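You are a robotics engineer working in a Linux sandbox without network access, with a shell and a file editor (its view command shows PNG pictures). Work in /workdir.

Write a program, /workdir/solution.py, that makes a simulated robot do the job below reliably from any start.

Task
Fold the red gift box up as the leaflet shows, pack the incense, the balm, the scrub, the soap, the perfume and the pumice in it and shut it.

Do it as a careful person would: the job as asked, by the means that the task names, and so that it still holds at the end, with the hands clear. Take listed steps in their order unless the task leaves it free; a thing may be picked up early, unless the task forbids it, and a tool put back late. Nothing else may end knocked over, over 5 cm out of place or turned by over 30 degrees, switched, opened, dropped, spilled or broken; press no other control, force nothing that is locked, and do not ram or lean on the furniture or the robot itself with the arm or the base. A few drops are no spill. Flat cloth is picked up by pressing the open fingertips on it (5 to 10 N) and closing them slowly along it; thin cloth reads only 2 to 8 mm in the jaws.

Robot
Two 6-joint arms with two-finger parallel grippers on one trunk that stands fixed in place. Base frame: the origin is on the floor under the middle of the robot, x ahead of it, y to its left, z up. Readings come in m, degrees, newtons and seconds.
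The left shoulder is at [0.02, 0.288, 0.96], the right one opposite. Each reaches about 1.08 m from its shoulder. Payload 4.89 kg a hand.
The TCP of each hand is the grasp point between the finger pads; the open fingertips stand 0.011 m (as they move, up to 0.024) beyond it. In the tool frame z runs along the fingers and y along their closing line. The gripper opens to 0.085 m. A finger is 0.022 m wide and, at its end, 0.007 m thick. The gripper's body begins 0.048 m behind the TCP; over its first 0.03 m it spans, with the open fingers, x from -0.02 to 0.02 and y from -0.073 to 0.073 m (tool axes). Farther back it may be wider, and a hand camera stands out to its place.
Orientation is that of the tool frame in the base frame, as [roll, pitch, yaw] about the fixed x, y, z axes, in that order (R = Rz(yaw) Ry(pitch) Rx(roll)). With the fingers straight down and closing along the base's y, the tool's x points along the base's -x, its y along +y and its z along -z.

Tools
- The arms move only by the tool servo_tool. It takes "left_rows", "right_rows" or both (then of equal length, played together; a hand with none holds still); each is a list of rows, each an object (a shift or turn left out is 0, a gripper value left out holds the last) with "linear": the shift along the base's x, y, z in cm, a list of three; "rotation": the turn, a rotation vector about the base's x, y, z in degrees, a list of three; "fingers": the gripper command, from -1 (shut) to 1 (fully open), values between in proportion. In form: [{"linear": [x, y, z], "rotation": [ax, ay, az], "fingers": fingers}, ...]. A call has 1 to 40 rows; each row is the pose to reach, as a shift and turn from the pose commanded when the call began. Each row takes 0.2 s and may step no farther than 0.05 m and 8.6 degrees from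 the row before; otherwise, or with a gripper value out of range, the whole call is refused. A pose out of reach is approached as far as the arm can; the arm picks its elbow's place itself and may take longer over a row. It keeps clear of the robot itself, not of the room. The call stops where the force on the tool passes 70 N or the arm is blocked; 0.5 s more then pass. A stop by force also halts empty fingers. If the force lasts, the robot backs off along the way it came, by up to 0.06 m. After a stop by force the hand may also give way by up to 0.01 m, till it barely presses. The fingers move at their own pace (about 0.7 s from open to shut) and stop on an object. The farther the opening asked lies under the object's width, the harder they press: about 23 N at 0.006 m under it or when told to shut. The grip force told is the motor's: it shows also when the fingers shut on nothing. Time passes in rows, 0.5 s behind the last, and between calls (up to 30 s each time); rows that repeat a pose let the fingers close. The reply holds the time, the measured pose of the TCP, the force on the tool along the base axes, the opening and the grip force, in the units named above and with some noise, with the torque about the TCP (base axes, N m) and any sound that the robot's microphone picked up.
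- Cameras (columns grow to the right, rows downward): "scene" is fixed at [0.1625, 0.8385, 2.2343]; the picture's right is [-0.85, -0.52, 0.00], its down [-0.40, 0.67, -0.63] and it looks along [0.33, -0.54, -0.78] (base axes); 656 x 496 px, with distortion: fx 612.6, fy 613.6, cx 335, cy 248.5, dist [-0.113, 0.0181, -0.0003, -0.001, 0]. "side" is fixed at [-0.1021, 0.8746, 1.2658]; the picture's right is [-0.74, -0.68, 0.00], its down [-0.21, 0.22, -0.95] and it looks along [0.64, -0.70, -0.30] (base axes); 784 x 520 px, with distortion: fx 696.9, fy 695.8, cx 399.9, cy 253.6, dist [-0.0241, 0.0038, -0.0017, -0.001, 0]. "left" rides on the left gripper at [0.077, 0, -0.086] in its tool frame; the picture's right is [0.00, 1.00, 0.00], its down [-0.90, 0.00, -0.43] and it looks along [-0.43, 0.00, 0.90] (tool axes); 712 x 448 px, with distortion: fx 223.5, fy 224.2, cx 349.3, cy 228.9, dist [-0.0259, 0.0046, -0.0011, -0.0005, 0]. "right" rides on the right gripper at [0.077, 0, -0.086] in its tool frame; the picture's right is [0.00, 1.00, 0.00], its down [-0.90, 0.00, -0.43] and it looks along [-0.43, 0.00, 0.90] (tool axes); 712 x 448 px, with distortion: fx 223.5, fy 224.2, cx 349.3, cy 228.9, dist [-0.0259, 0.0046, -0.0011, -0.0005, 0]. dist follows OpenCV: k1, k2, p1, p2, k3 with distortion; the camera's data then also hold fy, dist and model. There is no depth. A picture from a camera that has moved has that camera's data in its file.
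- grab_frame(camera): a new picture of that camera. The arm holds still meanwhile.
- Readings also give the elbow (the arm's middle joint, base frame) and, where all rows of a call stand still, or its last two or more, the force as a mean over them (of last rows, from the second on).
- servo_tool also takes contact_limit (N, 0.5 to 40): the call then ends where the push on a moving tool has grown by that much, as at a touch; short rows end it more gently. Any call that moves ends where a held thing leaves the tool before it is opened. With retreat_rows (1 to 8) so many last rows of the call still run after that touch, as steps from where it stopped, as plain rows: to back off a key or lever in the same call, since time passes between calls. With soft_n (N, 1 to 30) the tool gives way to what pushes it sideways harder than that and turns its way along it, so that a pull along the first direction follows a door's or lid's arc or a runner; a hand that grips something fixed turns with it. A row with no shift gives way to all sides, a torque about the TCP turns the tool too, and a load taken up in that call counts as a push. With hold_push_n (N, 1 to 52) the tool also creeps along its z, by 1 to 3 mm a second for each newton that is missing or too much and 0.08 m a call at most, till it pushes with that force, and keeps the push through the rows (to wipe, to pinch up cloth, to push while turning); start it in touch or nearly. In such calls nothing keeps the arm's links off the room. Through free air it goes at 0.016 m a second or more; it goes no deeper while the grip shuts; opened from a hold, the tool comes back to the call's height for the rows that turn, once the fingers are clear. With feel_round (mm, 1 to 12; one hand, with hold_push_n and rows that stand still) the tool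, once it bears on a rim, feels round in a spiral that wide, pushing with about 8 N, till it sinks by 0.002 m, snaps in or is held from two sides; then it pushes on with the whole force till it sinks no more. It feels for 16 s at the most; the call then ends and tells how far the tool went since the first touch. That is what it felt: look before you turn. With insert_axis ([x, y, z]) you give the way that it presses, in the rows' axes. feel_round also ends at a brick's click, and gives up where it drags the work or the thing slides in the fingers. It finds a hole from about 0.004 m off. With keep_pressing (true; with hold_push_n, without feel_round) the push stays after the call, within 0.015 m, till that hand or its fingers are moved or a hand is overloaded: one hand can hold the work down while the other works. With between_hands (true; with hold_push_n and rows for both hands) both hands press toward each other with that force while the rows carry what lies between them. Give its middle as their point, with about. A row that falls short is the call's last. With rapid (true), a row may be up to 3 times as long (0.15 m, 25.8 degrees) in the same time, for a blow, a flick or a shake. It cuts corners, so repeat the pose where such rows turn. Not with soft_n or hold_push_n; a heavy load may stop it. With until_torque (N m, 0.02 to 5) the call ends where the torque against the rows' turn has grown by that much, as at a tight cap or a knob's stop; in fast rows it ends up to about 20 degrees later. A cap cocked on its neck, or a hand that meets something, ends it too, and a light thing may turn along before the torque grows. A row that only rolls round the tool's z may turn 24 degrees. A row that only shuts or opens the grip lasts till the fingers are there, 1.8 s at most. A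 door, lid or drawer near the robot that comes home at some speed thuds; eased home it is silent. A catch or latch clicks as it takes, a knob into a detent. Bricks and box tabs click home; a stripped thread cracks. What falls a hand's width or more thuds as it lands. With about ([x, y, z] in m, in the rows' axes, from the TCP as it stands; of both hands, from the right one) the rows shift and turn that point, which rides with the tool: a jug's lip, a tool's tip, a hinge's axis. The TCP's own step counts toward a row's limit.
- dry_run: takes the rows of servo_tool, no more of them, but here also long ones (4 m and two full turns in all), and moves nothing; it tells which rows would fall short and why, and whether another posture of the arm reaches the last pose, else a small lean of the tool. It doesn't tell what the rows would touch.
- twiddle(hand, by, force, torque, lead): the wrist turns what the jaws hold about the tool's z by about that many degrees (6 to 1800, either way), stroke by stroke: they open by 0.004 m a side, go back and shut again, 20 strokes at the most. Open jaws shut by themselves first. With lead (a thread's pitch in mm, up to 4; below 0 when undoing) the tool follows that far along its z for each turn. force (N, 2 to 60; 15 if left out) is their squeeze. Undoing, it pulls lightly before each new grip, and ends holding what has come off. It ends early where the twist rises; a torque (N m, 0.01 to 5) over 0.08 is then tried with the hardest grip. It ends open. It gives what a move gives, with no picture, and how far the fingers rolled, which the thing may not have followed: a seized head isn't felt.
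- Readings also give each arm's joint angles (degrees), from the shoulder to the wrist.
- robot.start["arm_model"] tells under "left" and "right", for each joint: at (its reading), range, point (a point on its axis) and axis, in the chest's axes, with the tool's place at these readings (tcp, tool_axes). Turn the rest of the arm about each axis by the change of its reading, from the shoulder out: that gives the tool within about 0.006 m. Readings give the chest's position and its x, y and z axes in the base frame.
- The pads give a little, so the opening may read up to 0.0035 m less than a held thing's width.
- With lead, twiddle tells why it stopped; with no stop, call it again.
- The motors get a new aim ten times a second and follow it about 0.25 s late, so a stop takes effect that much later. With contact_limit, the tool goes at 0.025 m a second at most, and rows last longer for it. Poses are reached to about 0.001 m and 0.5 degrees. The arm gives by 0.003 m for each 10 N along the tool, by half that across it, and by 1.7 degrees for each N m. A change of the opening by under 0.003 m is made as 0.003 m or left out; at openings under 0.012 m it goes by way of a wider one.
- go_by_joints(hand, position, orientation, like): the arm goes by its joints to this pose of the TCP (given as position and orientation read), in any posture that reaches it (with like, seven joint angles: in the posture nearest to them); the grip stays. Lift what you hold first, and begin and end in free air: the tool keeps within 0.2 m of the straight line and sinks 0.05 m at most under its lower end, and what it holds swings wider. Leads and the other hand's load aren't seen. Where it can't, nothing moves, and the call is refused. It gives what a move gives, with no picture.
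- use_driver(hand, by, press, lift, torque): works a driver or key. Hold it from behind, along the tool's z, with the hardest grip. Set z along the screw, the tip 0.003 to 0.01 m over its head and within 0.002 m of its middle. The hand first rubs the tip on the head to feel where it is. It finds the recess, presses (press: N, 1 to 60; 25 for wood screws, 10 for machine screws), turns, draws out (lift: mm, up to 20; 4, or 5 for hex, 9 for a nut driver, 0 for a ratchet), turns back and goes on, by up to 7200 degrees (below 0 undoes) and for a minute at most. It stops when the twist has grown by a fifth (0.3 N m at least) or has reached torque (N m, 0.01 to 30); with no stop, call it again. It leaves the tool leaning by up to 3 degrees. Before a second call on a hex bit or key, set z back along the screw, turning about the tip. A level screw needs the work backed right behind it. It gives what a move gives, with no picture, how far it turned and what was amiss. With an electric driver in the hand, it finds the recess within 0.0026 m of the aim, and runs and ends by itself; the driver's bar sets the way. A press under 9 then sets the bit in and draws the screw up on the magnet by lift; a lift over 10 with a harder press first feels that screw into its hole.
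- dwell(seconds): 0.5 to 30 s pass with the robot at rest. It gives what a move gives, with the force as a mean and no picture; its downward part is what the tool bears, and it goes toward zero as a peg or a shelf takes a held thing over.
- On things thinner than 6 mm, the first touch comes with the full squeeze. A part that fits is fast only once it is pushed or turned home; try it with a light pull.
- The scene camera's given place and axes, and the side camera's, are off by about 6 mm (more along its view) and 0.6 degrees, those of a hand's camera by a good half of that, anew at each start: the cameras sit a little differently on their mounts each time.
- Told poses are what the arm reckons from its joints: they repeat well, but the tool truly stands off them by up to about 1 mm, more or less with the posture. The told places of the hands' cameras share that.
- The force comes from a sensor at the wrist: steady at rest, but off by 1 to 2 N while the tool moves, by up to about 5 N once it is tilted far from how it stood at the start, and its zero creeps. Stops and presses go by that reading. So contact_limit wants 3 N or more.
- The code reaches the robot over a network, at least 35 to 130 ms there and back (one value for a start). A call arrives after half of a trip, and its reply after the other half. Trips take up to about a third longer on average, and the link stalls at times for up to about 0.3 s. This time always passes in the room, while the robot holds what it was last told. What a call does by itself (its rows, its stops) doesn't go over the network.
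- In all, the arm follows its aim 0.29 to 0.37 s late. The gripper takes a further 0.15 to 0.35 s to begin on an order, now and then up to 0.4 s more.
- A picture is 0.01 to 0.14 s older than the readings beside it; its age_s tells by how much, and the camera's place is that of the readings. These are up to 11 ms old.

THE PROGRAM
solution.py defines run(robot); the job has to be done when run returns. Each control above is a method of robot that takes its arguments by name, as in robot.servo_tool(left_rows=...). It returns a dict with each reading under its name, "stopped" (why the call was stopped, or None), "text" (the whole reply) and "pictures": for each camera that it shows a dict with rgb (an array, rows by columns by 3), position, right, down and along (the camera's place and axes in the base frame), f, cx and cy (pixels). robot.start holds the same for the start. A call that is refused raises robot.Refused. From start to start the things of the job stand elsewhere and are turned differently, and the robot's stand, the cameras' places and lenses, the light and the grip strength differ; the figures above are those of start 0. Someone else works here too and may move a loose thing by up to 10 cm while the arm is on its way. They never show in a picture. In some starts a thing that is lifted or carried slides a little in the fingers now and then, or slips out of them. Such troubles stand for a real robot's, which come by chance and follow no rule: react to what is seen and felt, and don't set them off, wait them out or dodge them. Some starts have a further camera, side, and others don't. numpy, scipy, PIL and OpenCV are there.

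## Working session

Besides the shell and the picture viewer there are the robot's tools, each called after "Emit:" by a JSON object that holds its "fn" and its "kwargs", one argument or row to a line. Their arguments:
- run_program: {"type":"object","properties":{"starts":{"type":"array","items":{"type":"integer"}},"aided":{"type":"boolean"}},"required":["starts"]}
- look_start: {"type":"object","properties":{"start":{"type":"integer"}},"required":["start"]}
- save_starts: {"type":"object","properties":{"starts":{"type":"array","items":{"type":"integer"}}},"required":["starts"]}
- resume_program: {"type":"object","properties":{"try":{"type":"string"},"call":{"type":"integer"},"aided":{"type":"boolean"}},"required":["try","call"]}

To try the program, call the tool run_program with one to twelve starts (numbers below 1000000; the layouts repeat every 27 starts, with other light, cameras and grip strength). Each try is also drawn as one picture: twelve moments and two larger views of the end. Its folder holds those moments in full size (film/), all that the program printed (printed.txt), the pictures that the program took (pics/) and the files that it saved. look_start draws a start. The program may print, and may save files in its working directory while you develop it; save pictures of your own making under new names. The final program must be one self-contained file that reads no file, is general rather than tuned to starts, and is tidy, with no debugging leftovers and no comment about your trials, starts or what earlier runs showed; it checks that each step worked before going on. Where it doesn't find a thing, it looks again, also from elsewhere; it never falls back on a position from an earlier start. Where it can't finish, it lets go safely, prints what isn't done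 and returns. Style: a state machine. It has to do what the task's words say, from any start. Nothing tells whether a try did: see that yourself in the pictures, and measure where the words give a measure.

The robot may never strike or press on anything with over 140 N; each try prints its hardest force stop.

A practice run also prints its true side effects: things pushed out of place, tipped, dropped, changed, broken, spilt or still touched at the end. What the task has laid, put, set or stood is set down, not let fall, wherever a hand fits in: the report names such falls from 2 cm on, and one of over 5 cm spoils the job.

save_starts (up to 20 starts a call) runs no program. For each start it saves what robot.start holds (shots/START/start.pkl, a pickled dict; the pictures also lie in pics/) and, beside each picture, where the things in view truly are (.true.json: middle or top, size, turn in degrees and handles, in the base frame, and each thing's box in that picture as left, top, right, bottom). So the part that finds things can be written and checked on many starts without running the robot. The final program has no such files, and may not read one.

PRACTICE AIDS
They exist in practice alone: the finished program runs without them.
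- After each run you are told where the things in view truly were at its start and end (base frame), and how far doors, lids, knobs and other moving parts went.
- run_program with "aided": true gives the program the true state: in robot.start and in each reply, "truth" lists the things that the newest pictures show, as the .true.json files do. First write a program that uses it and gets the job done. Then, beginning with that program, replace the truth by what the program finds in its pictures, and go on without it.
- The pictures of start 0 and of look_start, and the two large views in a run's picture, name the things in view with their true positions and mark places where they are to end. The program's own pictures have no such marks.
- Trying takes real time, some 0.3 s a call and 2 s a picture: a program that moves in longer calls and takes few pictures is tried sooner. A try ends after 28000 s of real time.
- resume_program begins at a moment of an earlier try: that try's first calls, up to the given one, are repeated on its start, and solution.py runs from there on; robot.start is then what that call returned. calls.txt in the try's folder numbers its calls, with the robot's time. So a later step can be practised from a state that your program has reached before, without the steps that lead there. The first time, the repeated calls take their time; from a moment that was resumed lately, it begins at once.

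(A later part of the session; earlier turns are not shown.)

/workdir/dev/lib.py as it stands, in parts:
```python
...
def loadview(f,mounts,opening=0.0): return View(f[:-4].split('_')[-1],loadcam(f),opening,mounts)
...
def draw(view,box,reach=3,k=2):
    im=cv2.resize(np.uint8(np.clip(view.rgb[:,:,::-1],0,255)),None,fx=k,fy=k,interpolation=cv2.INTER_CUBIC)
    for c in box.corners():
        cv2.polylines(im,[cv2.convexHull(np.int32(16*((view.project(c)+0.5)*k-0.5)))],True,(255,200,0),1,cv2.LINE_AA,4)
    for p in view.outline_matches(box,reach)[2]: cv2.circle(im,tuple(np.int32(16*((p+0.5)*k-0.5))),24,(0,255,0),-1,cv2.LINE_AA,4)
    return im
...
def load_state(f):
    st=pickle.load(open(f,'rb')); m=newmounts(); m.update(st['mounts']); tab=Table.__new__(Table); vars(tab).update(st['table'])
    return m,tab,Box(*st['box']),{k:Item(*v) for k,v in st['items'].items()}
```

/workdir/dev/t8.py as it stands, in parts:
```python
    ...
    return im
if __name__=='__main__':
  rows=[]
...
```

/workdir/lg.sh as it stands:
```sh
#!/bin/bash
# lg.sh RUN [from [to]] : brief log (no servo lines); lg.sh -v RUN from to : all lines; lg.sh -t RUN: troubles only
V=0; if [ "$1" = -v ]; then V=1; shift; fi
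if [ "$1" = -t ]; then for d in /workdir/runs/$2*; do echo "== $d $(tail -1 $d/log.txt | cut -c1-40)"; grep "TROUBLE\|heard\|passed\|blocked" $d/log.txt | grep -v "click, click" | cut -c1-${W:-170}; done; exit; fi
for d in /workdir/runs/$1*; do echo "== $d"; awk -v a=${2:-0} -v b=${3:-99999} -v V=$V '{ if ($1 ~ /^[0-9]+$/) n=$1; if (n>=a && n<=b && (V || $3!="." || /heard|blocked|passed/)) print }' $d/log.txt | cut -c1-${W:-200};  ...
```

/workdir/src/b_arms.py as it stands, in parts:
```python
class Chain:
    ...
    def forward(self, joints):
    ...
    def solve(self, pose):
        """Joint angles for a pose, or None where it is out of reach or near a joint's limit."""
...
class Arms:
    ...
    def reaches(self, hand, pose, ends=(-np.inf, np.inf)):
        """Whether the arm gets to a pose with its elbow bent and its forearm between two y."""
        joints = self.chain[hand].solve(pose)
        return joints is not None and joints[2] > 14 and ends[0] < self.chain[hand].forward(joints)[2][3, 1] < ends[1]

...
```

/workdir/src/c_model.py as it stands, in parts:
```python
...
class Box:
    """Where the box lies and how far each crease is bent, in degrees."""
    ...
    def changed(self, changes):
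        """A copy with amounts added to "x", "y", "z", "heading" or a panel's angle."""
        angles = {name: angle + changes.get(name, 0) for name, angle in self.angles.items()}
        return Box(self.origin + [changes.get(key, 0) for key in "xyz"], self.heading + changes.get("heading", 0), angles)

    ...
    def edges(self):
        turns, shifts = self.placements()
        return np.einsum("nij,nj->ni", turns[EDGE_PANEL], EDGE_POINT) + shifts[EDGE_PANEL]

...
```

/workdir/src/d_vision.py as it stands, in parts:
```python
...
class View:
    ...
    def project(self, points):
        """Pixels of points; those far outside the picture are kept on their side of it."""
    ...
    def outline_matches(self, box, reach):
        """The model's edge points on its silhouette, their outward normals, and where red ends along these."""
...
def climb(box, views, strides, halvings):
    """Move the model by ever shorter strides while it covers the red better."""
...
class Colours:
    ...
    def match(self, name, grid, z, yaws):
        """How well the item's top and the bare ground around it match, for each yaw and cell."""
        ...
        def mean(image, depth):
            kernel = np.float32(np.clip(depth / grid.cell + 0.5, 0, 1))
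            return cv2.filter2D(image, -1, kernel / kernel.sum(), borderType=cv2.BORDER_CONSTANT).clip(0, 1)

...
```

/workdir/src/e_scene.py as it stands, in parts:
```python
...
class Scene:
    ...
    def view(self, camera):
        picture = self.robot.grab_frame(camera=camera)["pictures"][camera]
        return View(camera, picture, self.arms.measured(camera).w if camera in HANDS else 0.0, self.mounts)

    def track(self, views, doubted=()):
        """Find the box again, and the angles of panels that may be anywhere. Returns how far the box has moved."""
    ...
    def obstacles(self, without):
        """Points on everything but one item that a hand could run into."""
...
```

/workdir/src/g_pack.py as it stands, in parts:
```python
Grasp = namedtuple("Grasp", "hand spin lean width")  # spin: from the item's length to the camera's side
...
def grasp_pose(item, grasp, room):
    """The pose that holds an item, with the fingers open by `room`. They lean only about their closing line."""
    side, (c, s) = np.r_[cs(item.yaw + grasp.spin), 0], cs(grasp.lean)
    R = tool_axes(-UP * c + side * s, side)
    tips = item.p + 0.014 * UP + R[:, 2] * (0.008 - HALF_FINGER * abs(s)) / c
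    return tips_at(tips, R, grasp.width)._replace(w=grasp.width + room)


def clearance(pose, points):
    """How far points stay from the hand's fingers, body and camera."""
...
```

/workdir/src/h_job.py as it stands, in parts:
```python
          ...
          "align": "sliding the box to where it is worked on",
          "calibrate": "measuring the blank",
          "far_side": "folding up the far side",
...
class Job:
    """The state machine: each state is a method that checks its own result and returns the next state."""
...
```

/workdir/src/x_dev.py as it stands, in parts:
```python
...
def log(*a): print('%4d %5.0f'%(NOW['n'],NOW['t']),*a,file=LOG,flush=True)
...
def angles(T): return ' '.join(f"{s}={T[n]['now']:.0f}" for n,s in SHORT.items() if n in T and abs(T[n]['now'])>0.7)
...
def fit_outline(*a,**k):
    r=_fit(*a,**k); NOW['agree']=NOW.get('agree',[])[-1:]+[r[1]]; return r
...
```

```bash
cd /workdir && W=200 ./lg.sh -v 044_start20 338 366; grep -h "bw=" runs/044_start{0,1,4,7,9,24}/log.txt | awk '{for(i=1;i<=NF;i++) if($i ~ /^bw=/) printf "%s:%s:%s ", $1,$4,$i; if ($0 ~ /tuck/) print ""}' | cut -c1-250
```

```text
== /workdir/runs/044_start20
 338   741   . lean_on<press l F[ 6. -1. 23.] w0.0  
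 339   741 track 1 [0.6935 0.039  0.7394] -90.0 err [-1.9  0.4 -0.6] 0.32 n35 mv 1.5  
 340   744   . over<fold_overhang r F[ 0.  0. -0.] w0.0  
 341   746   . fold_overhang<back_wall r F[1. 3. 0.] w0.0 box[0.696, 0.039, 0.741] 180.0 flap=76 
 342   755   . swing<fold_overhang r F[ 0.  1. -0.] w0.0 bw=47 flap=51 
 343   761   . swing<fold_overhang r F[0. 1. 0.] w0.0 lbe=89 bw=86 
 344   766   . swing<fold_overhang r F[1. 0. 0.] w0.0 box[0.697, 0.039, 0.741] 180.0 lbe=88 bw=39 
 345   768   . let_go<back_wall l F[ 0. -0. -0.] w0.0  
 346   773   . overview<locate l F[-0.  0.  1.] w0.0 r F[ 0. -1.  1.] w0.0 box[0.697, 0.04, 0.741] 180.0 
 348   773 track 2 [0.6943 0.0387 0.7394] -90.0 err [-2.7 -1.  -0.6] -0.01 n265 mv 0.9 back wall=32/39 
 348   773 STATE -> survey 
 349   776   . overview<survey l F[-0.  0.  0.] w0.0 r F[ 0. -1.  1.] w0.0  
 351   776 track 2 [0.6943 0.0386 0.7394] -90.1 err [-2.7 -1.1 -0.6] -0.08 n278 mv 0.4 back wall=32/39 
 352   780   . overview<survey l F[-0.  1.  1.] w0.0 r F[-0. -1.  1.] w0.0  
 354   780 TROUBLE survey the box's outline is not where the red is -> survey
 355   783   . overview<survey l F[-1.  0.  0.] w0.0 r F[1. 1. 1.] w0.0  
 357   783 track 2 [0.6961 0.0384 0.7394] -90.3 err [-0.9 -1.4 -0.6] -0.32 n156 mv 2.2 back wall=32/39 
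 358   787   . overview<survey l F[1. 1. 1.] w0.0 r F[ 0. -1.  2.] w0.0  
 360   787 track 2 [0.6938 0.0393 0.7394] -89.8 err [-3.2 -0.5 -0.6] 0.23 n229 mv 3.2 back wall=32/39 
 361   787 items 9.9s table 0.7394 0.630 [-0.64  0.55] 
           balm [0.885 0.323 0.739] 0 s0.87 err [-2. -1.] 0 
           scrub [0.749 0.314 0.739] 0 s0.54 err [-2. -1.] 0 
           soap [ 0.856 -0.429  0.739] 172 s0.71 err [-1. -0.] 0 
           perfume [ 0.803 -0.507  0.739] 153 s0.64 err [-1.  1.] -1 
           incense [0.968 0.341 0.739] 0 s0.83 err [-4. -2.] 0 
           pumice [ 1.026 -0.258  0.739] 86 s0.74 err [-3.  0.] -6
 361   787 STATE -> align {'left': [-10.7, -4.5, -0.7, 0.5, -3.5, -2.6], 'right': [-4.8, -1.7, 4.6, 0.3, -0.1, -11.2]}
 362   801   . over<drag l F[-1.  1.  0.] w60.5 bw=32 
 363   803   . touch<press l F[-0.  0.  1.] w60.5  row 5 (left hand): TOUCH as much
 364   804   . lean_on<press l F[0. 1. 8.] w60.8  
 365   806   . lean_on<press l F[ 1. -0. 11.] w60.5  
 366   808   . lean_on<press l F[ 2. -1. 12.] w60.5  
309:swing<fold_overhang:bw=47 310:swing<fold_overhang:bw=86 311:swing<fold_overhang:bw=40 323:over<drag:bw=32 328:drag<align:bw=28 442:swing_lid<shut:bw=90 451:tuck<shut:bw=88 
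294:swing<fold_overhang:bw=47 295:swing<fold_overhang:bw=86 296:swing<fold_overhang:bw=40 308:over<drag:bw=33 313:drag<align:bw=28 426:swing_lid<shut:bw=90 433:tuck<shut:bw=87 
435:tuck<shut:bw=86 
441:touch<tuck:bw=87 
299:swing<fold_overhang:bw=47 300:swing<fold_overhang:bw=86 301:swing<fold_overhang:bw=40 313:over<drag:bw=33 318:drag<align:bw=28 431:swing_lid<shut:bw=90 438:tuck<shut:bw=89 
440:tuck<shut:bw=87 
441:tuck<shut:bw=86 
447:touch<tuck:bw=87 
302:swing<fold_overhang:bw=47 303:swing<fold_overhang:bw=86 304:swing<fold_overhang:bw=40 316:over<drag:bw=32 322:drag<align:bw=28 452:swing_lid<shut:bw=90 459:tuck<shut:bw=88 
461:tuck<shut:bw=86 
275:swing<fold_overhang:bw=47 276:swing<fold_overhang:bw=86 277:swing<fold_overhang:bw=40 289:over<drag:bw=32 295:drag<align:bw=28 425:swing_lid<shut:bw=90 432:tuck<shut:bw=88 
434:tuck<shut:bw=86 
300:swing<fold_overhang:bw=47 301:swing<fold_overhang:bw=86 302:swing<fold_overhang:bw=41 314:over<drag:bw=33 319:drag<align:bw=28 431:swing_lid<shut:bw=90 438:tuck<shut:bw=89 
440:tuck<shut:bw=87 
```

```bash
cd /workdir && W=200 ./lg.sh -v 044_start14 408 424; cat dev/lib.py; ls runs/044_start20/*.pkl | tail -7 | tr '\n' ' '; ls runs/044_start14/pics | tail -40 | tr '\n' ' '
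```

```text
== /workdir/runs/044_start14
 408   910   . overview<locate l F[-1. -0. -0.] w0.0 r F[ 1.  1. -0.] w0.0  
 410   910 track 2 [0.7004 0.0397 0.7401] -89.4 err [-0.7 -0.6  0.1] -0.27 n319 mv 0.3  
 411   916   . hover<pack r F[0. 1. 0.] w72.1  
 412   918   . hover<pack r F[1. 2. 1.] w72.1  
 413   918 sight pumice [ 1.037 -0.283  0.74 ] 81 s0.87 err [-2. -0.] 0 uv [-0.334  0.326  0.   ] 0.6s
 413   918 hover pumice (Grasp(hand='right', spin=270, lean=40, width=0.05), 0.022) 4.1s
 413   918 spot [ 0.9715 -0.2799  0.7401] 111.0 0.1s
 414   920   . take<shift_item r F[0. 2. 0.] w72.1  
 415   923   . touch<take r F[1. 2. 1.] w72.1 box[0.699, 0.047, 0.741] -176.0 bw=20 flap=54 incense[0.755, 0.029, 0.754] balm[0.702, 0.017, 0.754] scrub[0.646, 0.02, 0.754] soap[0.746, 0.083, 0.753] p
 416   925   . grip<take r F[1. 2. 1.] w50.0  
 417   926   . take<shift_item r F[1. 2. 1.] w50.0  
 418   928   . take<shift_item r F[1. 2. 0.] w50.0 bw=22 flap=51 pumice[1.039, -0.284, 0.779] 
 419   933   . set_down<shift_item r F[0. 1. 0.] w50.0 pumice[1.01, -0.281, 0.784] 
 420   938   . set_down<shift_item r F[ 0.  1. -0.] w50.0 pumice[0.976, -0.281, 0.782] 
 421   940   . set_down<shift_item r F[ 1.  1. -0.] w50.0 pumice[0.973, -0.28, 0.782] 
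 422   942   . touch<set_down r F[0. 2. 0.] w50.0 pumice[0.973, -0.279, 0.755] 
 423   944   . touch<set_down r F[0. 1. 1.] w50.0 pumice[0.973, -0.28, 0.75] row 6 (right hand): TOUCH as muc
 424   946   . grip<set_down r F[1. 1. 1.] w55.6  
import sys,glob,json,time
sys.path.insert(0,'/workdir/dev')
from base import loadcam
for f in sorted(glob.glob('/workdir/src/[a-h]_*.py')): exec(compile(open(f).read(),f,'exec'))
np.set_printoptions(precision=4,suppress=True,linewidth=200)
def newmounts(): return {c:np.zeros(6) for c in ('left','right','scene','side')}
def loadview(f,mounts,opening=0.0): return View(f[:-4].split('_')[-1],loadcam(f),opening,mounts)
def shot_truth(s):
    T={}
    for f in glob.glob(f'/workdir/shots/{s%27}/pics/*.true.json'):
        d=json.load(open(f))
        for t in (d if isinstance(d,list) else d['things']): T[t['name'].replace('red gift box ','').replace('red gift ','')]=t
    return T
PIV={'right side':(.1015,0),'left side':(-.1015,0),'right front ear':(.1266,-.0783),'left front ear':(-.1266,-.0783),'right back ear':(.1266,.0783),'left back ear':(-.1266,.0783),'front wall':(0,-.0815),'wall top':(0,-.1306),'inner wall':(0,-.1374),'back wall':(0,.0815),'lid':(0,.1305),'lid flap':(0,.2835),'right lid wing':(.097,.2072),'left lid wing':(-.097,.2072)}
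def true_box(T):
    b=T['box']; a=np.radians(b['yaw']); c=np.array(b['centre'][:2])
    N=[n for n in PIV if n in T and T[n]['pivot'][2]<0.7445]
    P=np.array([(0,0)]+[PIV[n] for n in N]); Q=np.array([c]+[T[n]['pivot'][:2] for n in N])
    res=lambda x: np.r_[(P@turn(UP,np.degrees(x[2]))[:2,:2].T+x[:2]-Q).ravel(),0.06*(x[2]-a)]
    x=least_squares(res,np.r_[c,a]).x
    return Box([x[0],x[1],0.74],np.degrees(x[2])+90)
def draw(view,box,reach=3,k=2):
    im=cv2.resize(np.uint8(np.clip(view.rgb[:,:,::-1],0,255)),None,fx=k,fy=k,interpolation=cv2.INTER_CUBIC)
    for c in box.corners():
        cv2.polylines(im,[cv2.convexHull(np.int32(16*((view.project(c)+0.5)*k-0.5)))],True,(255,200,0),1,cv2.LINE_AA,4)
    for p in view.outline_matches(box,reach)[2]: cv2.circle(im,tuple(np.int32(16*((p+0.5)*k-0.5))),24,(0,255,0),-1,cv2.LINE_AA,4)
    return im
S12=(0,1,4,7,8,9,14,16,19,20,24,26)
import pickle
def load_state(f):
    st=pickle.load(open(f,'rb')); m=newmounts(); m.update(st['mounts']); tab=Table.__new__(Table); vars(tab).update(st['table'])
    return m,tab,Box(*st['box']),{k:Item(*v) for k,v in st['items'].items()}
runs/044_start20/state_405.pkl runs/044_start20/state_423.pkl runs/044_start20/state_440.pkl runs/044_start20/state_456.pkl runs/044_start20/state_466.pkl runs/044_start20/state_476.pkl runs/044_start20/state_486.pkl 458_right.json 458_right.png 460_left.json 460_left.png 461_right.json 461_right.png 465_right.json 465_right.png 480_right.json 480_right.png 492_right.json 492_right.png 494_left.json 494_left.png 495_right.json 495_right.png 520_left.json 520_left.png 521_right.json 521_right.png 523_left.json 523_left.png 524_right.json 524_right.png 550_left.json 550_left.png 551_right.json 551_right.png 553_left.json 553_left.png 554_right.json 554_right.png 580_left.json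 580_left.png 581_right.json 581_right.png 583_left.json 583_left.png 584_right.json 584_right.png 
```

```bash
cd /workdir && cat >> dev/lib.py <<'EOF'
class FakeRobot:
    Refused=RuntimeError
    def __init__(s,model):
        s.start=pickle.load(open('/workdir/shots/0/start.pkl','rb')); s.start['arm_model']=model
def load_job(f):
    st=pickle.load(open(f,'rb')); job=Job(FakeRobot(st['model'])); sc=job.scene
    m,sc.table,sc.box,sc.items=load_state(f); sc.mounts.update(m); sc.clutter=st['clutter']; sc.locked=st['locked']; job.packed=st['packed']; job.resume=st['resume']
    return job
EOF
cat > dev/t14.py <<'EOF'
from lib import *
f=sorted(glob.glob('/workdir/runs/044_start14/state_40*.pkl'))[-1]; job=load_job(f); it=job.scene.items['pumice']
pose=grasp_pose(it,Grasp('right',270,40,0.05),0.022); ch=job.arms.chain['right']; q=ch.solve(pose); P=ch.forward(q)[2]; E=job.box.edges()
print(q,P); print([round(np.linalg.norm(E-p,axis=1).min(),3) for p in P])
job=load_job('/workdir/runs/044_start20/state_456.pkl'); it=job.scene.items['pumice']; print(it,job.scene.table.ends)
pts=job.scene.obstacles('pumice'); near=pts[np.linalg.norm(pts[:,:2]-it.p[:2],axis=1)<0.2]; print(len(near),near.min(0),near.max(0))
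for spin in (0,90,180,270):
  for lean in (0,20,30,40):
    w=0.05 if spin%180 else 0.034; pose=grasp_pose(it,Grasp('right',spin,lean,w),0.022); q=ch.solve(pose)
    print(spin,lean,'%.3f'%clearance(pose,near),None if q is None else q.round(0),job.packer.reaches('right',pose))
EOF
cd dev && python3 t14.py
```

```text
[   2.3276   71.8471   49.0185  160.1594   98.2045 -170.1057] [[ 0.06   -0.42    0.9601]
 [ 0.0544 -0.2821  0.9601]
 [ 0.4632 -0.3966  1.0925]
 [ 0.7994 -0.3829  0.8914]
 [ 0.7942 -0.256   0.8914]
 [ 0.9348 -0.2646  0.8781]]
[np.float64(0.597), np.float64(0.567), np.float64(0.317), np.float64(0.168), np.float64(0.042), np.float64(0.151)]
Item(name='pumice', p=array([ 1.026 , -0.2577,  0.7394]), yaw=np.float64(85.5), score=np.float64(0.7443729495160424)) [np.float64(-0.6400203741755803), np.float64(0.5497233615557938)]
1202 [ 0.8306 -0.24    0.7544] [ 1.2203 -0.07    0.8839]
0 0 0.002 None False
0 20 0.017 None False
0 30 0.017 None False
0 40 0.019 None False
90 0 0.024 None False
90 20 -0.001 None False
90 30 -0.014 None False
90 40 -0.024 None False
180 0 0.002 None False
180 20 -0.014 None False
180 30 -0.020 None False
180 40 -0.025 None False
270 0 0.016 None False
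270 20 0.031 None False
270 30 0.028 None False
270 40 0.028 None False
```

```bash
cd /workdir/dev && ls ../runs/044_start20/pics | grep png | awk -F_ '$1>385 && $1<412' | tr '\n' ' '; cat > t15.py <<'EOF'
from lib import *
job=load_job('/workdir/runs/044_start20/state_348.pkl'); sc=job.scene
fs=sorted(glob.glob('/workdir/runs/044_start20/pics/*.png'))
ims=[]
for f in fs:
    n=int(f.split('/')[-1][:3])
    if 380<n<410:
        v=loadview(f,sc.mounts); print(n,v.camera,v.position.round(2),len(v.outline_matches(sc.box,3)[0]),(v.evidence>0).sum(), v.rgb.mean().round())
EOF
python3 t15.py
```

```text
394_left.png 395_right.png 397_left.png 398_right.png 400_left.png 401_right.png 403_left.png 404_right.png 406_left.png 407_right.png 408_scene.png 381 right [ 0.69 -0.31  0.99] 0 19609 85.0
385 right [ 0.69 -0.31  0.99] 0 19535 89.0
394 left [0.63 0.3  1.23] 222 32582 91.0
395 right [ 0.63 -0.3   1.23] 141 21272 102.0
397 left [0.63 0.3  1.23] 228 32605 98.0
398 right [ 0.63 -0.3   1.23] 148 21346 97.0
400 left [0.71 0.19 1.17] 153 43486 86.0
401 right [ 0.71 -0.19  1.17] 117 33067 91.0
403 left [0.76 0.34 1.17] 129 32934 108.0
404 right [ 0.76 -0.34  1.16] 133 30135 98.0
406 left [0.64 0.24 1.23] 144 34833 99.0
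407 right [ 0.64 -0.24  1.23] 147 24625 105.0
408 scene [0.44 0.87 1.55] 115 19619 76.0
```

```bash
cd /workdir/dev && cat > t15.py <<'EOF'
from lib import *
job=load_job('/workdir/runs/044_start20/state_348.pkl'); sc=job.scene; P='/workdir/runs/044_start20/pics/'
sc.track([loadview(P+f,sc.mounts) for f in ('397_left.png','398_right.png')])
views=[loadview(P+f,sc.mounts) for f in ('400_left.png','401_right.png')]
box=sc.box; print(box.origin,box.heading,{k:round(v) for k,v in box.angles.items()})
bent={name: 4 for name, angle in box.angles.items() if angle > 5 and name not in sc.locked}
for b0 in (box,climb(box, views, {"x": 0.02, "y": 0.02, "heading": 5}, 3)):
    b,n=fit_outline(b0,views,{"x": 0.01, "y": 0.01, "heading": 2, **bent}); print(b0.origin,n,b.origin,b.heading,{k:round(v) for k,v in b.angles.items()})
cv2.imwrite('/tmp/a.png',np.vstack([draw(v,b,k=2)[100:600,200:1200] for v in views]))
EOF
python3 t15.py
```

```text
[0.6943 0.0386 0.7394] -90.08114184662516 {'floor': 0, 'front wall': 90, 'wall top': 90, 'inner wall': 90, 'back wall': 32, 'lid': 0, 'flap': 54, 'near side': 90, 'near front ear': 90, 'near back ear': 88, 'near wing': 93, 'near tab': 0, 'far side': 90, 'far front ear': 90, 'far back ear': 88, 'far wing': 99, 'far tab': 0}
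[0.6943 0.0386 0.7394] 33 [0.6964 0.0409 0.7394] -89.87510259495947 {'floor': 0, 'front wall': 90, 'wall top': 90, 'inner wall': 90, 'back wall': 35, 'lid': 0, 'flap': 40, 'near side': 90, 'near front ear': 90, 'near back ear': 88, 'near wing': 93, 'near tab': 0, 'far side': 90, 'far front ear': 90, 'far back ear': 88, 'far wing': 99, 'far tab': 0}
[0.6943 0.0386 0.7394] 33 [0.6964 0.0409 0.7394] -89.87510259495947 {'floor': 0, 'front wall': 90, 'wall top': 90, 'inner wall': 90, 'back wall': 35, 'lid': 0, 'flap': 40, 'near side': 90, 'near front ear': 90, 'near back ear': 88, 'near wing': 93, 'near tab': 0, 'far side': 90, 'far front ear': 90, 'far back ear': 88, 'far wing': 99, 'far tab': 0}
```

```bash
cd /workdir/dev && cat >> t15.py <<'EOF'
for v in views:
    idx,nrm,found=v.outline_matches(box,6); r=np.sum((v.project(box.edges()[idx])-found)*nrm,axis=1); print(v.camera,len(r),np.percentile(r,[5,25,50,75,95]).round(1))
import scipy.optimize as so
_ls=least_squares
def least_squares(*a,**k):
    r=_ls(*a,**k); print(r.nfev,r.status,r.x.round(1),round(r.cost,1),len(r.fun)); return r
fit_outline(box,views,{"x": 0.01, "y": 0.01, "heading": 2, **bent})
EOF
python3 t15.py | tail -7
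```

```text
[0.6943 0.0386 0.7394] -90.08114184662516 {'floor': 0, 'front wall': 90, 'wall top': 90, 'inner wall': 90, 'back wall': 32, 'lid': 0, 'flap': 54, 'near side': 90, 'near front ear': 90, 'near back ear': 88, 'near wing': 93, 'near tab': 0, 'far side': 90, 'far front ear': 90, 'far back ear': 88, 'far wing': 99, 'far tab': 0}
[0.6943 0.0386 0.7394] 33 [0.6964 0.0409 0.7394] -89.87510259495947 {'floor': 0, 'front wall': 90, 'wall top': 90, 'inner wall': 90, 'back wall': 35, 'lid': 0, 'flap': 40, 'near side': 90, 'near front ear': 90, 'near back ear': 88, 'near wing': 93, 'near tab': 0, 'far side': 90, 'far front ear': 90, 'far back ear': 88, 'far wing': 99, 'far tab': 0}
[0.6943 0.0386 0.7394] 33 [0.6964 0.0409 0.7394] -89.87510259495947 {'floor': 0, 'front wall': 90, 'wall top': 90, 'inner wall': 90, 'back wall': 35, 'lid': 0, 'flap': 40, 'near side': 90, 'near front ear': 90, 'near back ear': 88, 'near wing': 93, 'near tab': 0, 'far side': 90, 'far front ear': 90, 'far back ear': 88, 'far wing': 99, 'far tab': 0}
left 160 [-2.8 -2.  -0.9 -0.2  1.1]
right 122 [-1.5 -0.9 -0.4 -0.   0.8]
```

View /tmp/a.png

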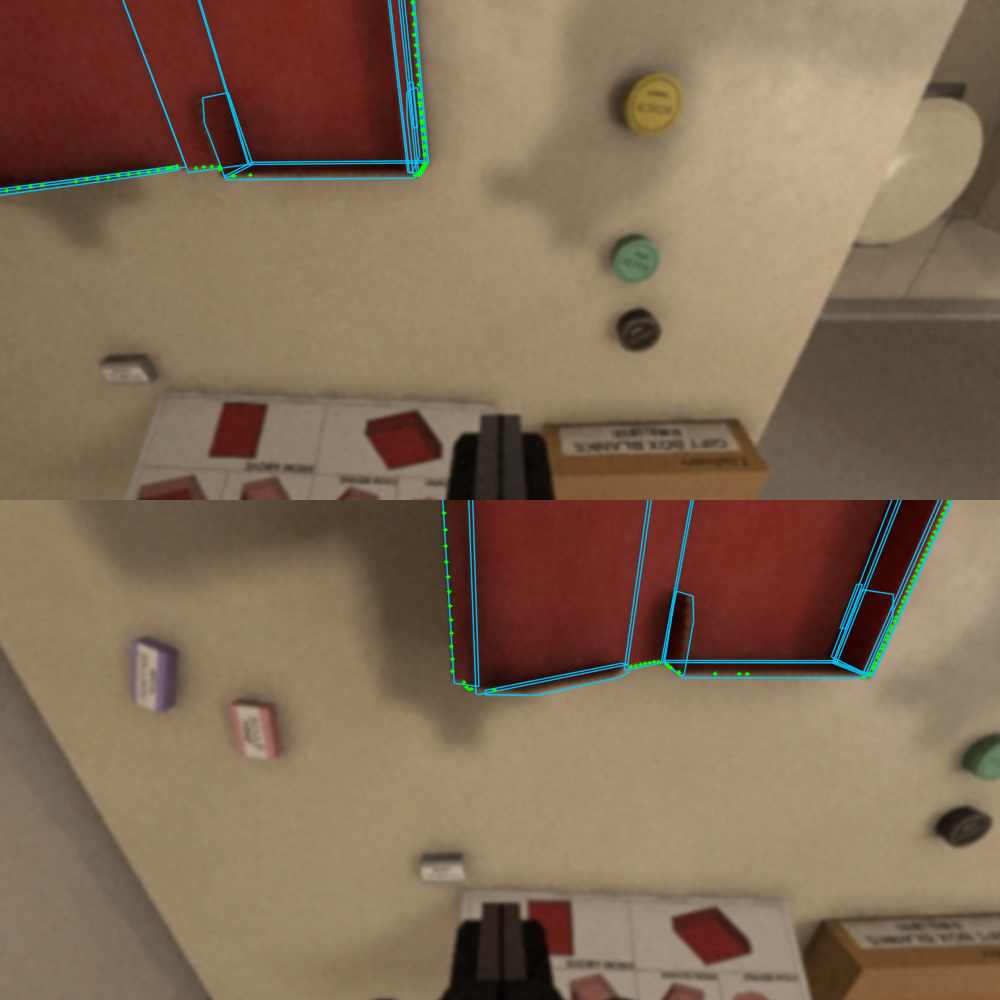

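```bash
cd /workdir/dev && sed -i 's/^def least_squares(\*a,\*\*k):/def ls2(*a,**k):/; s/^fit_outline(box,views,{"x"/import lib; lib.least_squares=ls2\nfit_outline(box,views,{"x"/' t15.py && python3 t15.py | tail -4
```

```text
7 2 [ 0.1  0.3  0.2  0.3 -2.7  0.  -0.  -1.9  0.3 -2.2] 92.0 292
6 2 [ 0.1  0.2  0.3  0.3 -2.2 -0.   0.  -2.2  0.3 -1.3] 74.1 302
12 0 [ 0.3  0.4  0.2  0.4 -4.1 -0.  -0.  -0.3  0.4 -4.2] 40.7 271
12 0 [ 0.2  0.2  0.1  0.7 -3.4  0.  -0.  -0.1  0.1  1.4] 2.9 45
```

```bash
cd /workdir/dev && cat > tracks.py <<'EOF'
from lib import *
import re, lib
from multiprocessing import Pool
def cases(run):
    d='/workdir/runs/'+run; grabs=[int(l.split()[0]) for l in open(d+'/calls.txt') if 'grab_frame' in l]
    files=[f for f in sorted(glob.glob(d+'/pics/*.png')) if not f.split('/')[-1].startswith('000')]
    assert len(files)==len(grabs),(len(files),len(grabs)); F=dict(zip(grabs,files))
    states=sorted(glob.glob(d+'/state_*.pkl')); sn=[int(f[-7:-4]) for f in states]; out=[]
    for l in open(d+'/log.txt'):
        m=re.match(r'\s*(\d+)\s+\d+ track (\d) \[(.*?)\] (\S+) err \[(.*?)\] (\S+)',l)
        if not m: continue
        n,k=int(m[1]),int(m[2]); o=np.array(m[3].split(),float); e=np.array(m[5].split(),float)/1000; h=float(m[4])-float(m[6])
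        after=[f for f,s in zip(states,sn) if s==n]; before=[f for f,s in zip(states,sn) if s<n]
        if not before: continue
        f=(after or before[-1:])[0]; st=pickle.load(open(f,'rb'))
        if st['resume']=='calibrate' or st['state'] is None: continue
        out.append((f,[F[i] for i in range(n-k+1,n+1)],np.r_[(o-e)[:2],o[2]],h,('up' if st['box'][2]['back wall']>5 else 'lock' if st['locked'] else 'flat')+str(k)))
    return out
def fit2(box,views,spreads,bleed_scale,weight,bleed0):
    start=box; scale=np.r_[list(spreads.values()),bleed_scale]
    def apply(x):
        v=x*scale; return start.changed(dict(zip(spreads,v))),v[-1]+bleed0
    def misses(x):
        b,bl=apply(x); p=b.edges()
        return np.concatenate([np.sum((v.project(p[i])-f)*n,axis=1)+bl for v,(i,n,f) in zip(views,M)])
    x=np.zeros(len(scale))
    for reach in (12,6,3,2):
        M=[v.outline_matches(apply(x)[0],reach) for v in views]
        x=least_squares(lambda x: np.r_[misses(x),0.5*x],x,loss='cauchy',f_scale=reach/4,max_nfev=12).x
    return apply(x)[0],int(np.sum(np.abs(misses(x))<1.2)),apply(x)[1]
V=[(4,0.5,0),(4,0.001,0),(4,0.001,0.4),(0.5,0.001,0),(0.5,0.001,0.4),(0.5,0.05,0.3),(0,0.5,0),(0,0.001,0.4),(0.2,0.05,0.3)]
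def one(c):
    f,files,o,h,kind=c; m,tab,box,_=load_state(f); locked=pickle.load(open(f,'rb'))['locked']; views=[loadview(p,m) for p in files]; R=[]
    b0=Box(o+[0.002,-0.002,0],h+0.5,box.angles)
    for sa,sb,bl in V:
        bent={k:sa for k,a in box.angles.items() if a>5 and k not in locked and sa}
        b,n,bleed=fit2(b0,views,{'x':0.01,'y':0.01,'heading':2,**bent},sb,1,bl); R.append([*(1000*(b.origin-o)[:2]),b.heading-h,n,bleed])
    return kind,np.array(R)
if __name__=='__main__':
    C=[c for r in sys.argv[1:] for c in cases(r)]
    with Pool(4) as p: out=p.map(one,C)
    for kind in sorted(set(k for k,_ in out)):
        R=np.array([r for k,r in out if k==kind]); print(kind,len(R))
        for i,v in enumerate(V): print('  ',v,'rms',np.sqrt((R[:,i,:3]**2).mean(0)).round(2),'max',np.abs(R[:,i,:3]).max(0).round(1),'n min',R[:,i,3].min(),'bleed',np.percentile(R[:,i,4],[10,50,90]).round(1))
EOF
time python3 tracks.py 044_start{0,1,4,7,9,20,24}
```

```text
flat1 42
   (4, 0.5, 0) rms [0.7  0.76 0.18] max [1.9 1.6 0.5] n min 50.0 bleed [0.  0.3 0.9]
   (4, 0.001, 0) rms [0.8  1.03 0.16] max [1.9 2.1 0.4] n min 48.0 bleed [0. 0. 0.]
   (4, 0.001, 0.4) rms [0.73 0.74 0.17] max [1.9 1.7 0.5] n min 49.0 bleed [0.4 0.4 0.4]
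   (0.5, 0.001, 0) rms [0.93 1.13 0.19] max [2.1 2.2 0.5] n min 47.0 bleed [0. 0. 0.]
   (0.5, 0.001, 0.4) rms [0.76 0.78 0.18] max [1.9 1.9 0.5] n min 49.0 bleed [0.4 0.4 0.4]
   (0.5, 0.05, 0.3) rms [0.97 0.97 0.25] max [2.5 2.4 0.7] n min 49.0 bleed [0.1 0.3 0.9]
   (0, 0.5, 0) rms [1.06 0.97 0.22] max [2.7 2.3 0.6] n min 26.0 bleed [0.2 0.7 2.1]
   (0, 0.001, 0.4) rms [0.79 0.85 0.19] max [1.9 1.7 0.6] n min 34.0 bleed [0.4 0.4 0.4]
   (0.2, 0.05, 0.3) rms [0.97 0.97 0.25] max [2.4 2.4 0.7] n min 49.0 bleed [0.  0.3 0.9]
flat2 42
   (4, 0.5, 0) rms [0.65 0.56 0.14] max [1.6 1.2 0.5] n min 121.0 bleed [0.3 0.6 0.9]
   (4, 0.001, 0) rms [0.65 0.65 0.14] max [1.5 1.9 0.4] n min 82.0 bleed [0. 0. 0.]
   (4, 0.001, 0.4) rms [0.61 0.58 0.12] max [1.5 1.3 0.4] n min 114.0 bleed [0.4 0.4 0.4]
   (0.5, 0.001, 0) rms [0.67 0.63 0.15] max [1.6 1.9 0.4] n min 83.0 bleed [0. 0. 0.]
   (0.5, 0.001, 0.4) rms [0.61 0.58 0.12] max [1.5 1.3 0.3] n min 113.0 bleed [0.4 0.4 0.4]
   (0.5, 0.05, 0.3) rms [0.65 0.57 0.14] max [1.6 1.2 0.4] n min 121.0 bleed [0.3 0.6 0.9]
   (0, 0.5, 0) rms [0.65 0.56 0.14] max [1.6 1.2 0.5] n min 102.0 bleed [0.3 0.7 0.9]
   (0, 0.001, 0.4) rms [0.62 0.6  0.12] max [1.5 1.3 0.3] n min 98.0 bleed [0.4 0.4 0.4]
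   (0.2, 0.05, 0.3) rms [0.65 0.57 0.14] max [1.6 1.2 0.4] n min 121.0 bleed [0.3 0.6 0.9]
lock1 28
   (4, 0.5, 0) rms [1.38 0.87 0.25] max [2.8 2.8 0.5] n min 27.0 bleed [0.4 0.7 0.9]
   (4, 0.001, 0) rms [1.38 0.92 0.25] max [2.3 2.8 0.6] n min 15.0 bleed [0. 0. 0.]
   (4, 0.001, 0.4) rms [1.33 0.69 0.23] max [2.6 2.7 0.5] n min 27.0 bleed [0.4 0.4 0.4]
   (0.5, 0.001, 0) rms [1.51 0.7  0.3 ] max [3.3 1.7 0.9] n min 14.0 bleed [0. 0. 0.]
   (0.5, 0.001, 0.4) rms [1.31 0.62 0.24] max [2.6 1.9 0.5] n min 24.0 bleed [0.4 0.4 0.4]
   (0.5, 0.05, 0.3) rms [1.33 0.65 0.24] max [2.6 1.6 0.5] n min 24.0 bleed [0.3 0.5 0.8]
   (0, 0.5, 0) rms [1.35 0.69 0.26] max [2.8 1.6 0.5] n min 24.0 bleed [0.3 0.6 0.9]
   (0, 0.001, 0.4) rms [1.38 0.61 0.25] max [2.7 1.7 0.5] n min 24.0 bleed [0.4 0.4 0.4]
   (0.2, 0.05, 0.3) rms [1.33 0.67 0.25] max [2.7 1.5 0.5] n min 24.0 bleed [0.3 0.5 0.9]
lock2 28
   (4, 0.5, 0) rms [1.   0.56 0.24] max [1.9 1.4 0.5] n min 103.0 bleed [0.3 0.5 0.8]
   (4, 0.001, 0) rms [1.24 0.82 0.21] max [2.2 1.8 0.4] n min 78.0 bleed [0. 0. 0.]
   (4, 0.001, 0.4) rms [0.96 0.58 0.22] max [1.9 1.3 0.4] n min 98.0 bleed [0.4 0.4 0.4]
   (0.5, 0.001, 0) rms [1.23 0.81 0.2 ] max [2.2 1.8 0.4] n min 79.0 bleed [0. 0. 0.]
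   (0.5, 0.001, 0.4) rms [0.97 0.58 0.22] max [1.9 1.3 0.4] n min 96.0 bleed [0.4 0.4 0.4]
   (0.5, 0.05, 0.3) rms [1.   0.56 0.24] max [1.9 1.4 0.5] n min 101.0 bleed [0.3 0.5 0.7]
   (0, 0.5, 0) rms [1.01 0.56 0.24] max [1.9 1.4 0.5] n min 99.0 bleed [0.3 0.5 0.8]
   (0, 0.001, 0.4) rms [0.98 0.58 0.2 ] max [1.9 1.2 0.4] n min 96.0 bleed [0.4 0.4 0.4]
   (0.2, 0.05, 0.3) rms [1.01 0.56 0.24] max [1.9 1.4 0.5] n min 98.0 bleed [0.3 0.5 0.8]
up2 85
   (4, 0.5, 0) rms [1.47 0.86 0.28] max [3.2 2.8 0.6] n min 51.0 bleed [0.1 0.2 0.3]
   (4, 0.001, 0) rms [1.33 0.79 0.27] max [3.1 2.5 0.7] n min 121.0 bleed [0. 0. 0.]
   (4, 0.001, 0.4) rms [1.62 1.04 0.35] max [4.  2.2 0.7] n min 143.0 bleed [0.4 0.4 0.4]
   (0.5, 0.001, 0) rms [1.3  0.8  0.26] max [3.1 2.5 0.7] n min 124.0 bleed [0. 0. 0.]
   (0.5, 0.001, 0.4) rms [1.59 1.   0.36] max [4.  2.2 0.8] n min 143.0 bleed [0.4 0.4 0.4]
   (0.5, 0.05, 0.3) rms [1.36 0.82 0.27] max [3.7 1.9 0.6] n min 144.0 bleed [0.2 0.3 0.3]
   (0, 0.5, 0) rms [1.89 1.07 0.28] max [3.5 3.6 0.8] n min 76.0 bleed [-0.1  0.1  0.5]
   (0, 0.001, 0.4) rms [1.62 1.09 0.34] max [3.9 2.2 1. ] n min 142.0 bleed [0.4 0.4 0.4]
   (0.2, 0.05, 0.3) rms [1.32 0.82 0.26] max [3.7 1.9 0.5] n min 143.0 bleed [0.2 0.3 0.3]
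real	2m32.300s
user	4m57.969s
sys	0m0.638s
```

```bash
cd /workdir && wc -l src/*.py && cat mk.sh lg.sh sub.py
```

```text
   70 src/a_geom.py
  174 src/b_arms.py
  103 src/c_model.py
  279 src/d_vision.py
   93 src/e_scene.py
  302 src/f_fold.py
  171 src/g_pack.py
  343 src/h_job.py
   90 src/x_dev.py
 1625 total
#!/bin/bash
# mk.sh [dev [STOP_STATE|-] [state.pkl]]   (no args: the final program)
cd /workdir; cat src/[a-w]_*.py > solution.py
if [ "$1" = dev ]; then cat src/x_dev.py >> solution.py
python3 - "$2" "$3" >> solution.py <<'P'
import sys,pickle
stop,f=sys.argv[1:3]; h=''
if f:
    st=pickle.load(open(f,'rb')); st['n']=int(f[-7:-4]); h=pickle.dumps(st).hex()
print('STOP=%r\nRESUME=%r'%('' if stop=='-' else stop,h))
P
fi
python3 -m py_compile solution.py; date
#!/bin/bash
# lg.sh RUN [from [to]] : brief log (no servo lines); lg.sh -v RUN from to : all lines; lg.sh -t RUN: troubles only
V=0; if [ "$1" = -v ]; then V=1; shift; fi
if [ "$1" = -t ]; then for d in /workdir/runs/$2*; do echo "== $d $(tail -1 $d/log.txt | cut -c1-40)"; grep "TROUBLE\|heard\|passed\|blocked" $d/log.txt | grep -v "click, click" | cut -c1-${W:-170}; done; exit; fi
for d in /workdir/runs/$1*; do echo "== $d"; awk -v a=${2:-0} -v b=${3:-99999} -v V=$V '{ if ($1 ~ /^[0-9]+$/) n=$1; if (n>=a && n<=b && (V || $3!="." || /heard|blocked|passed/)) print }' $d/log.txt | cut -c1-${W:-200}; done
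def sub(f,a,b,n=1):
    f='/workdir/src/'+f if '/' not in f else f
    s=open(f).read(); assert s.count(a)>=1,(f,a); assert n==0 or s.count(a)==1,('ambiguous',f,a); open(f,'w').write(s.replace(a,b))
```

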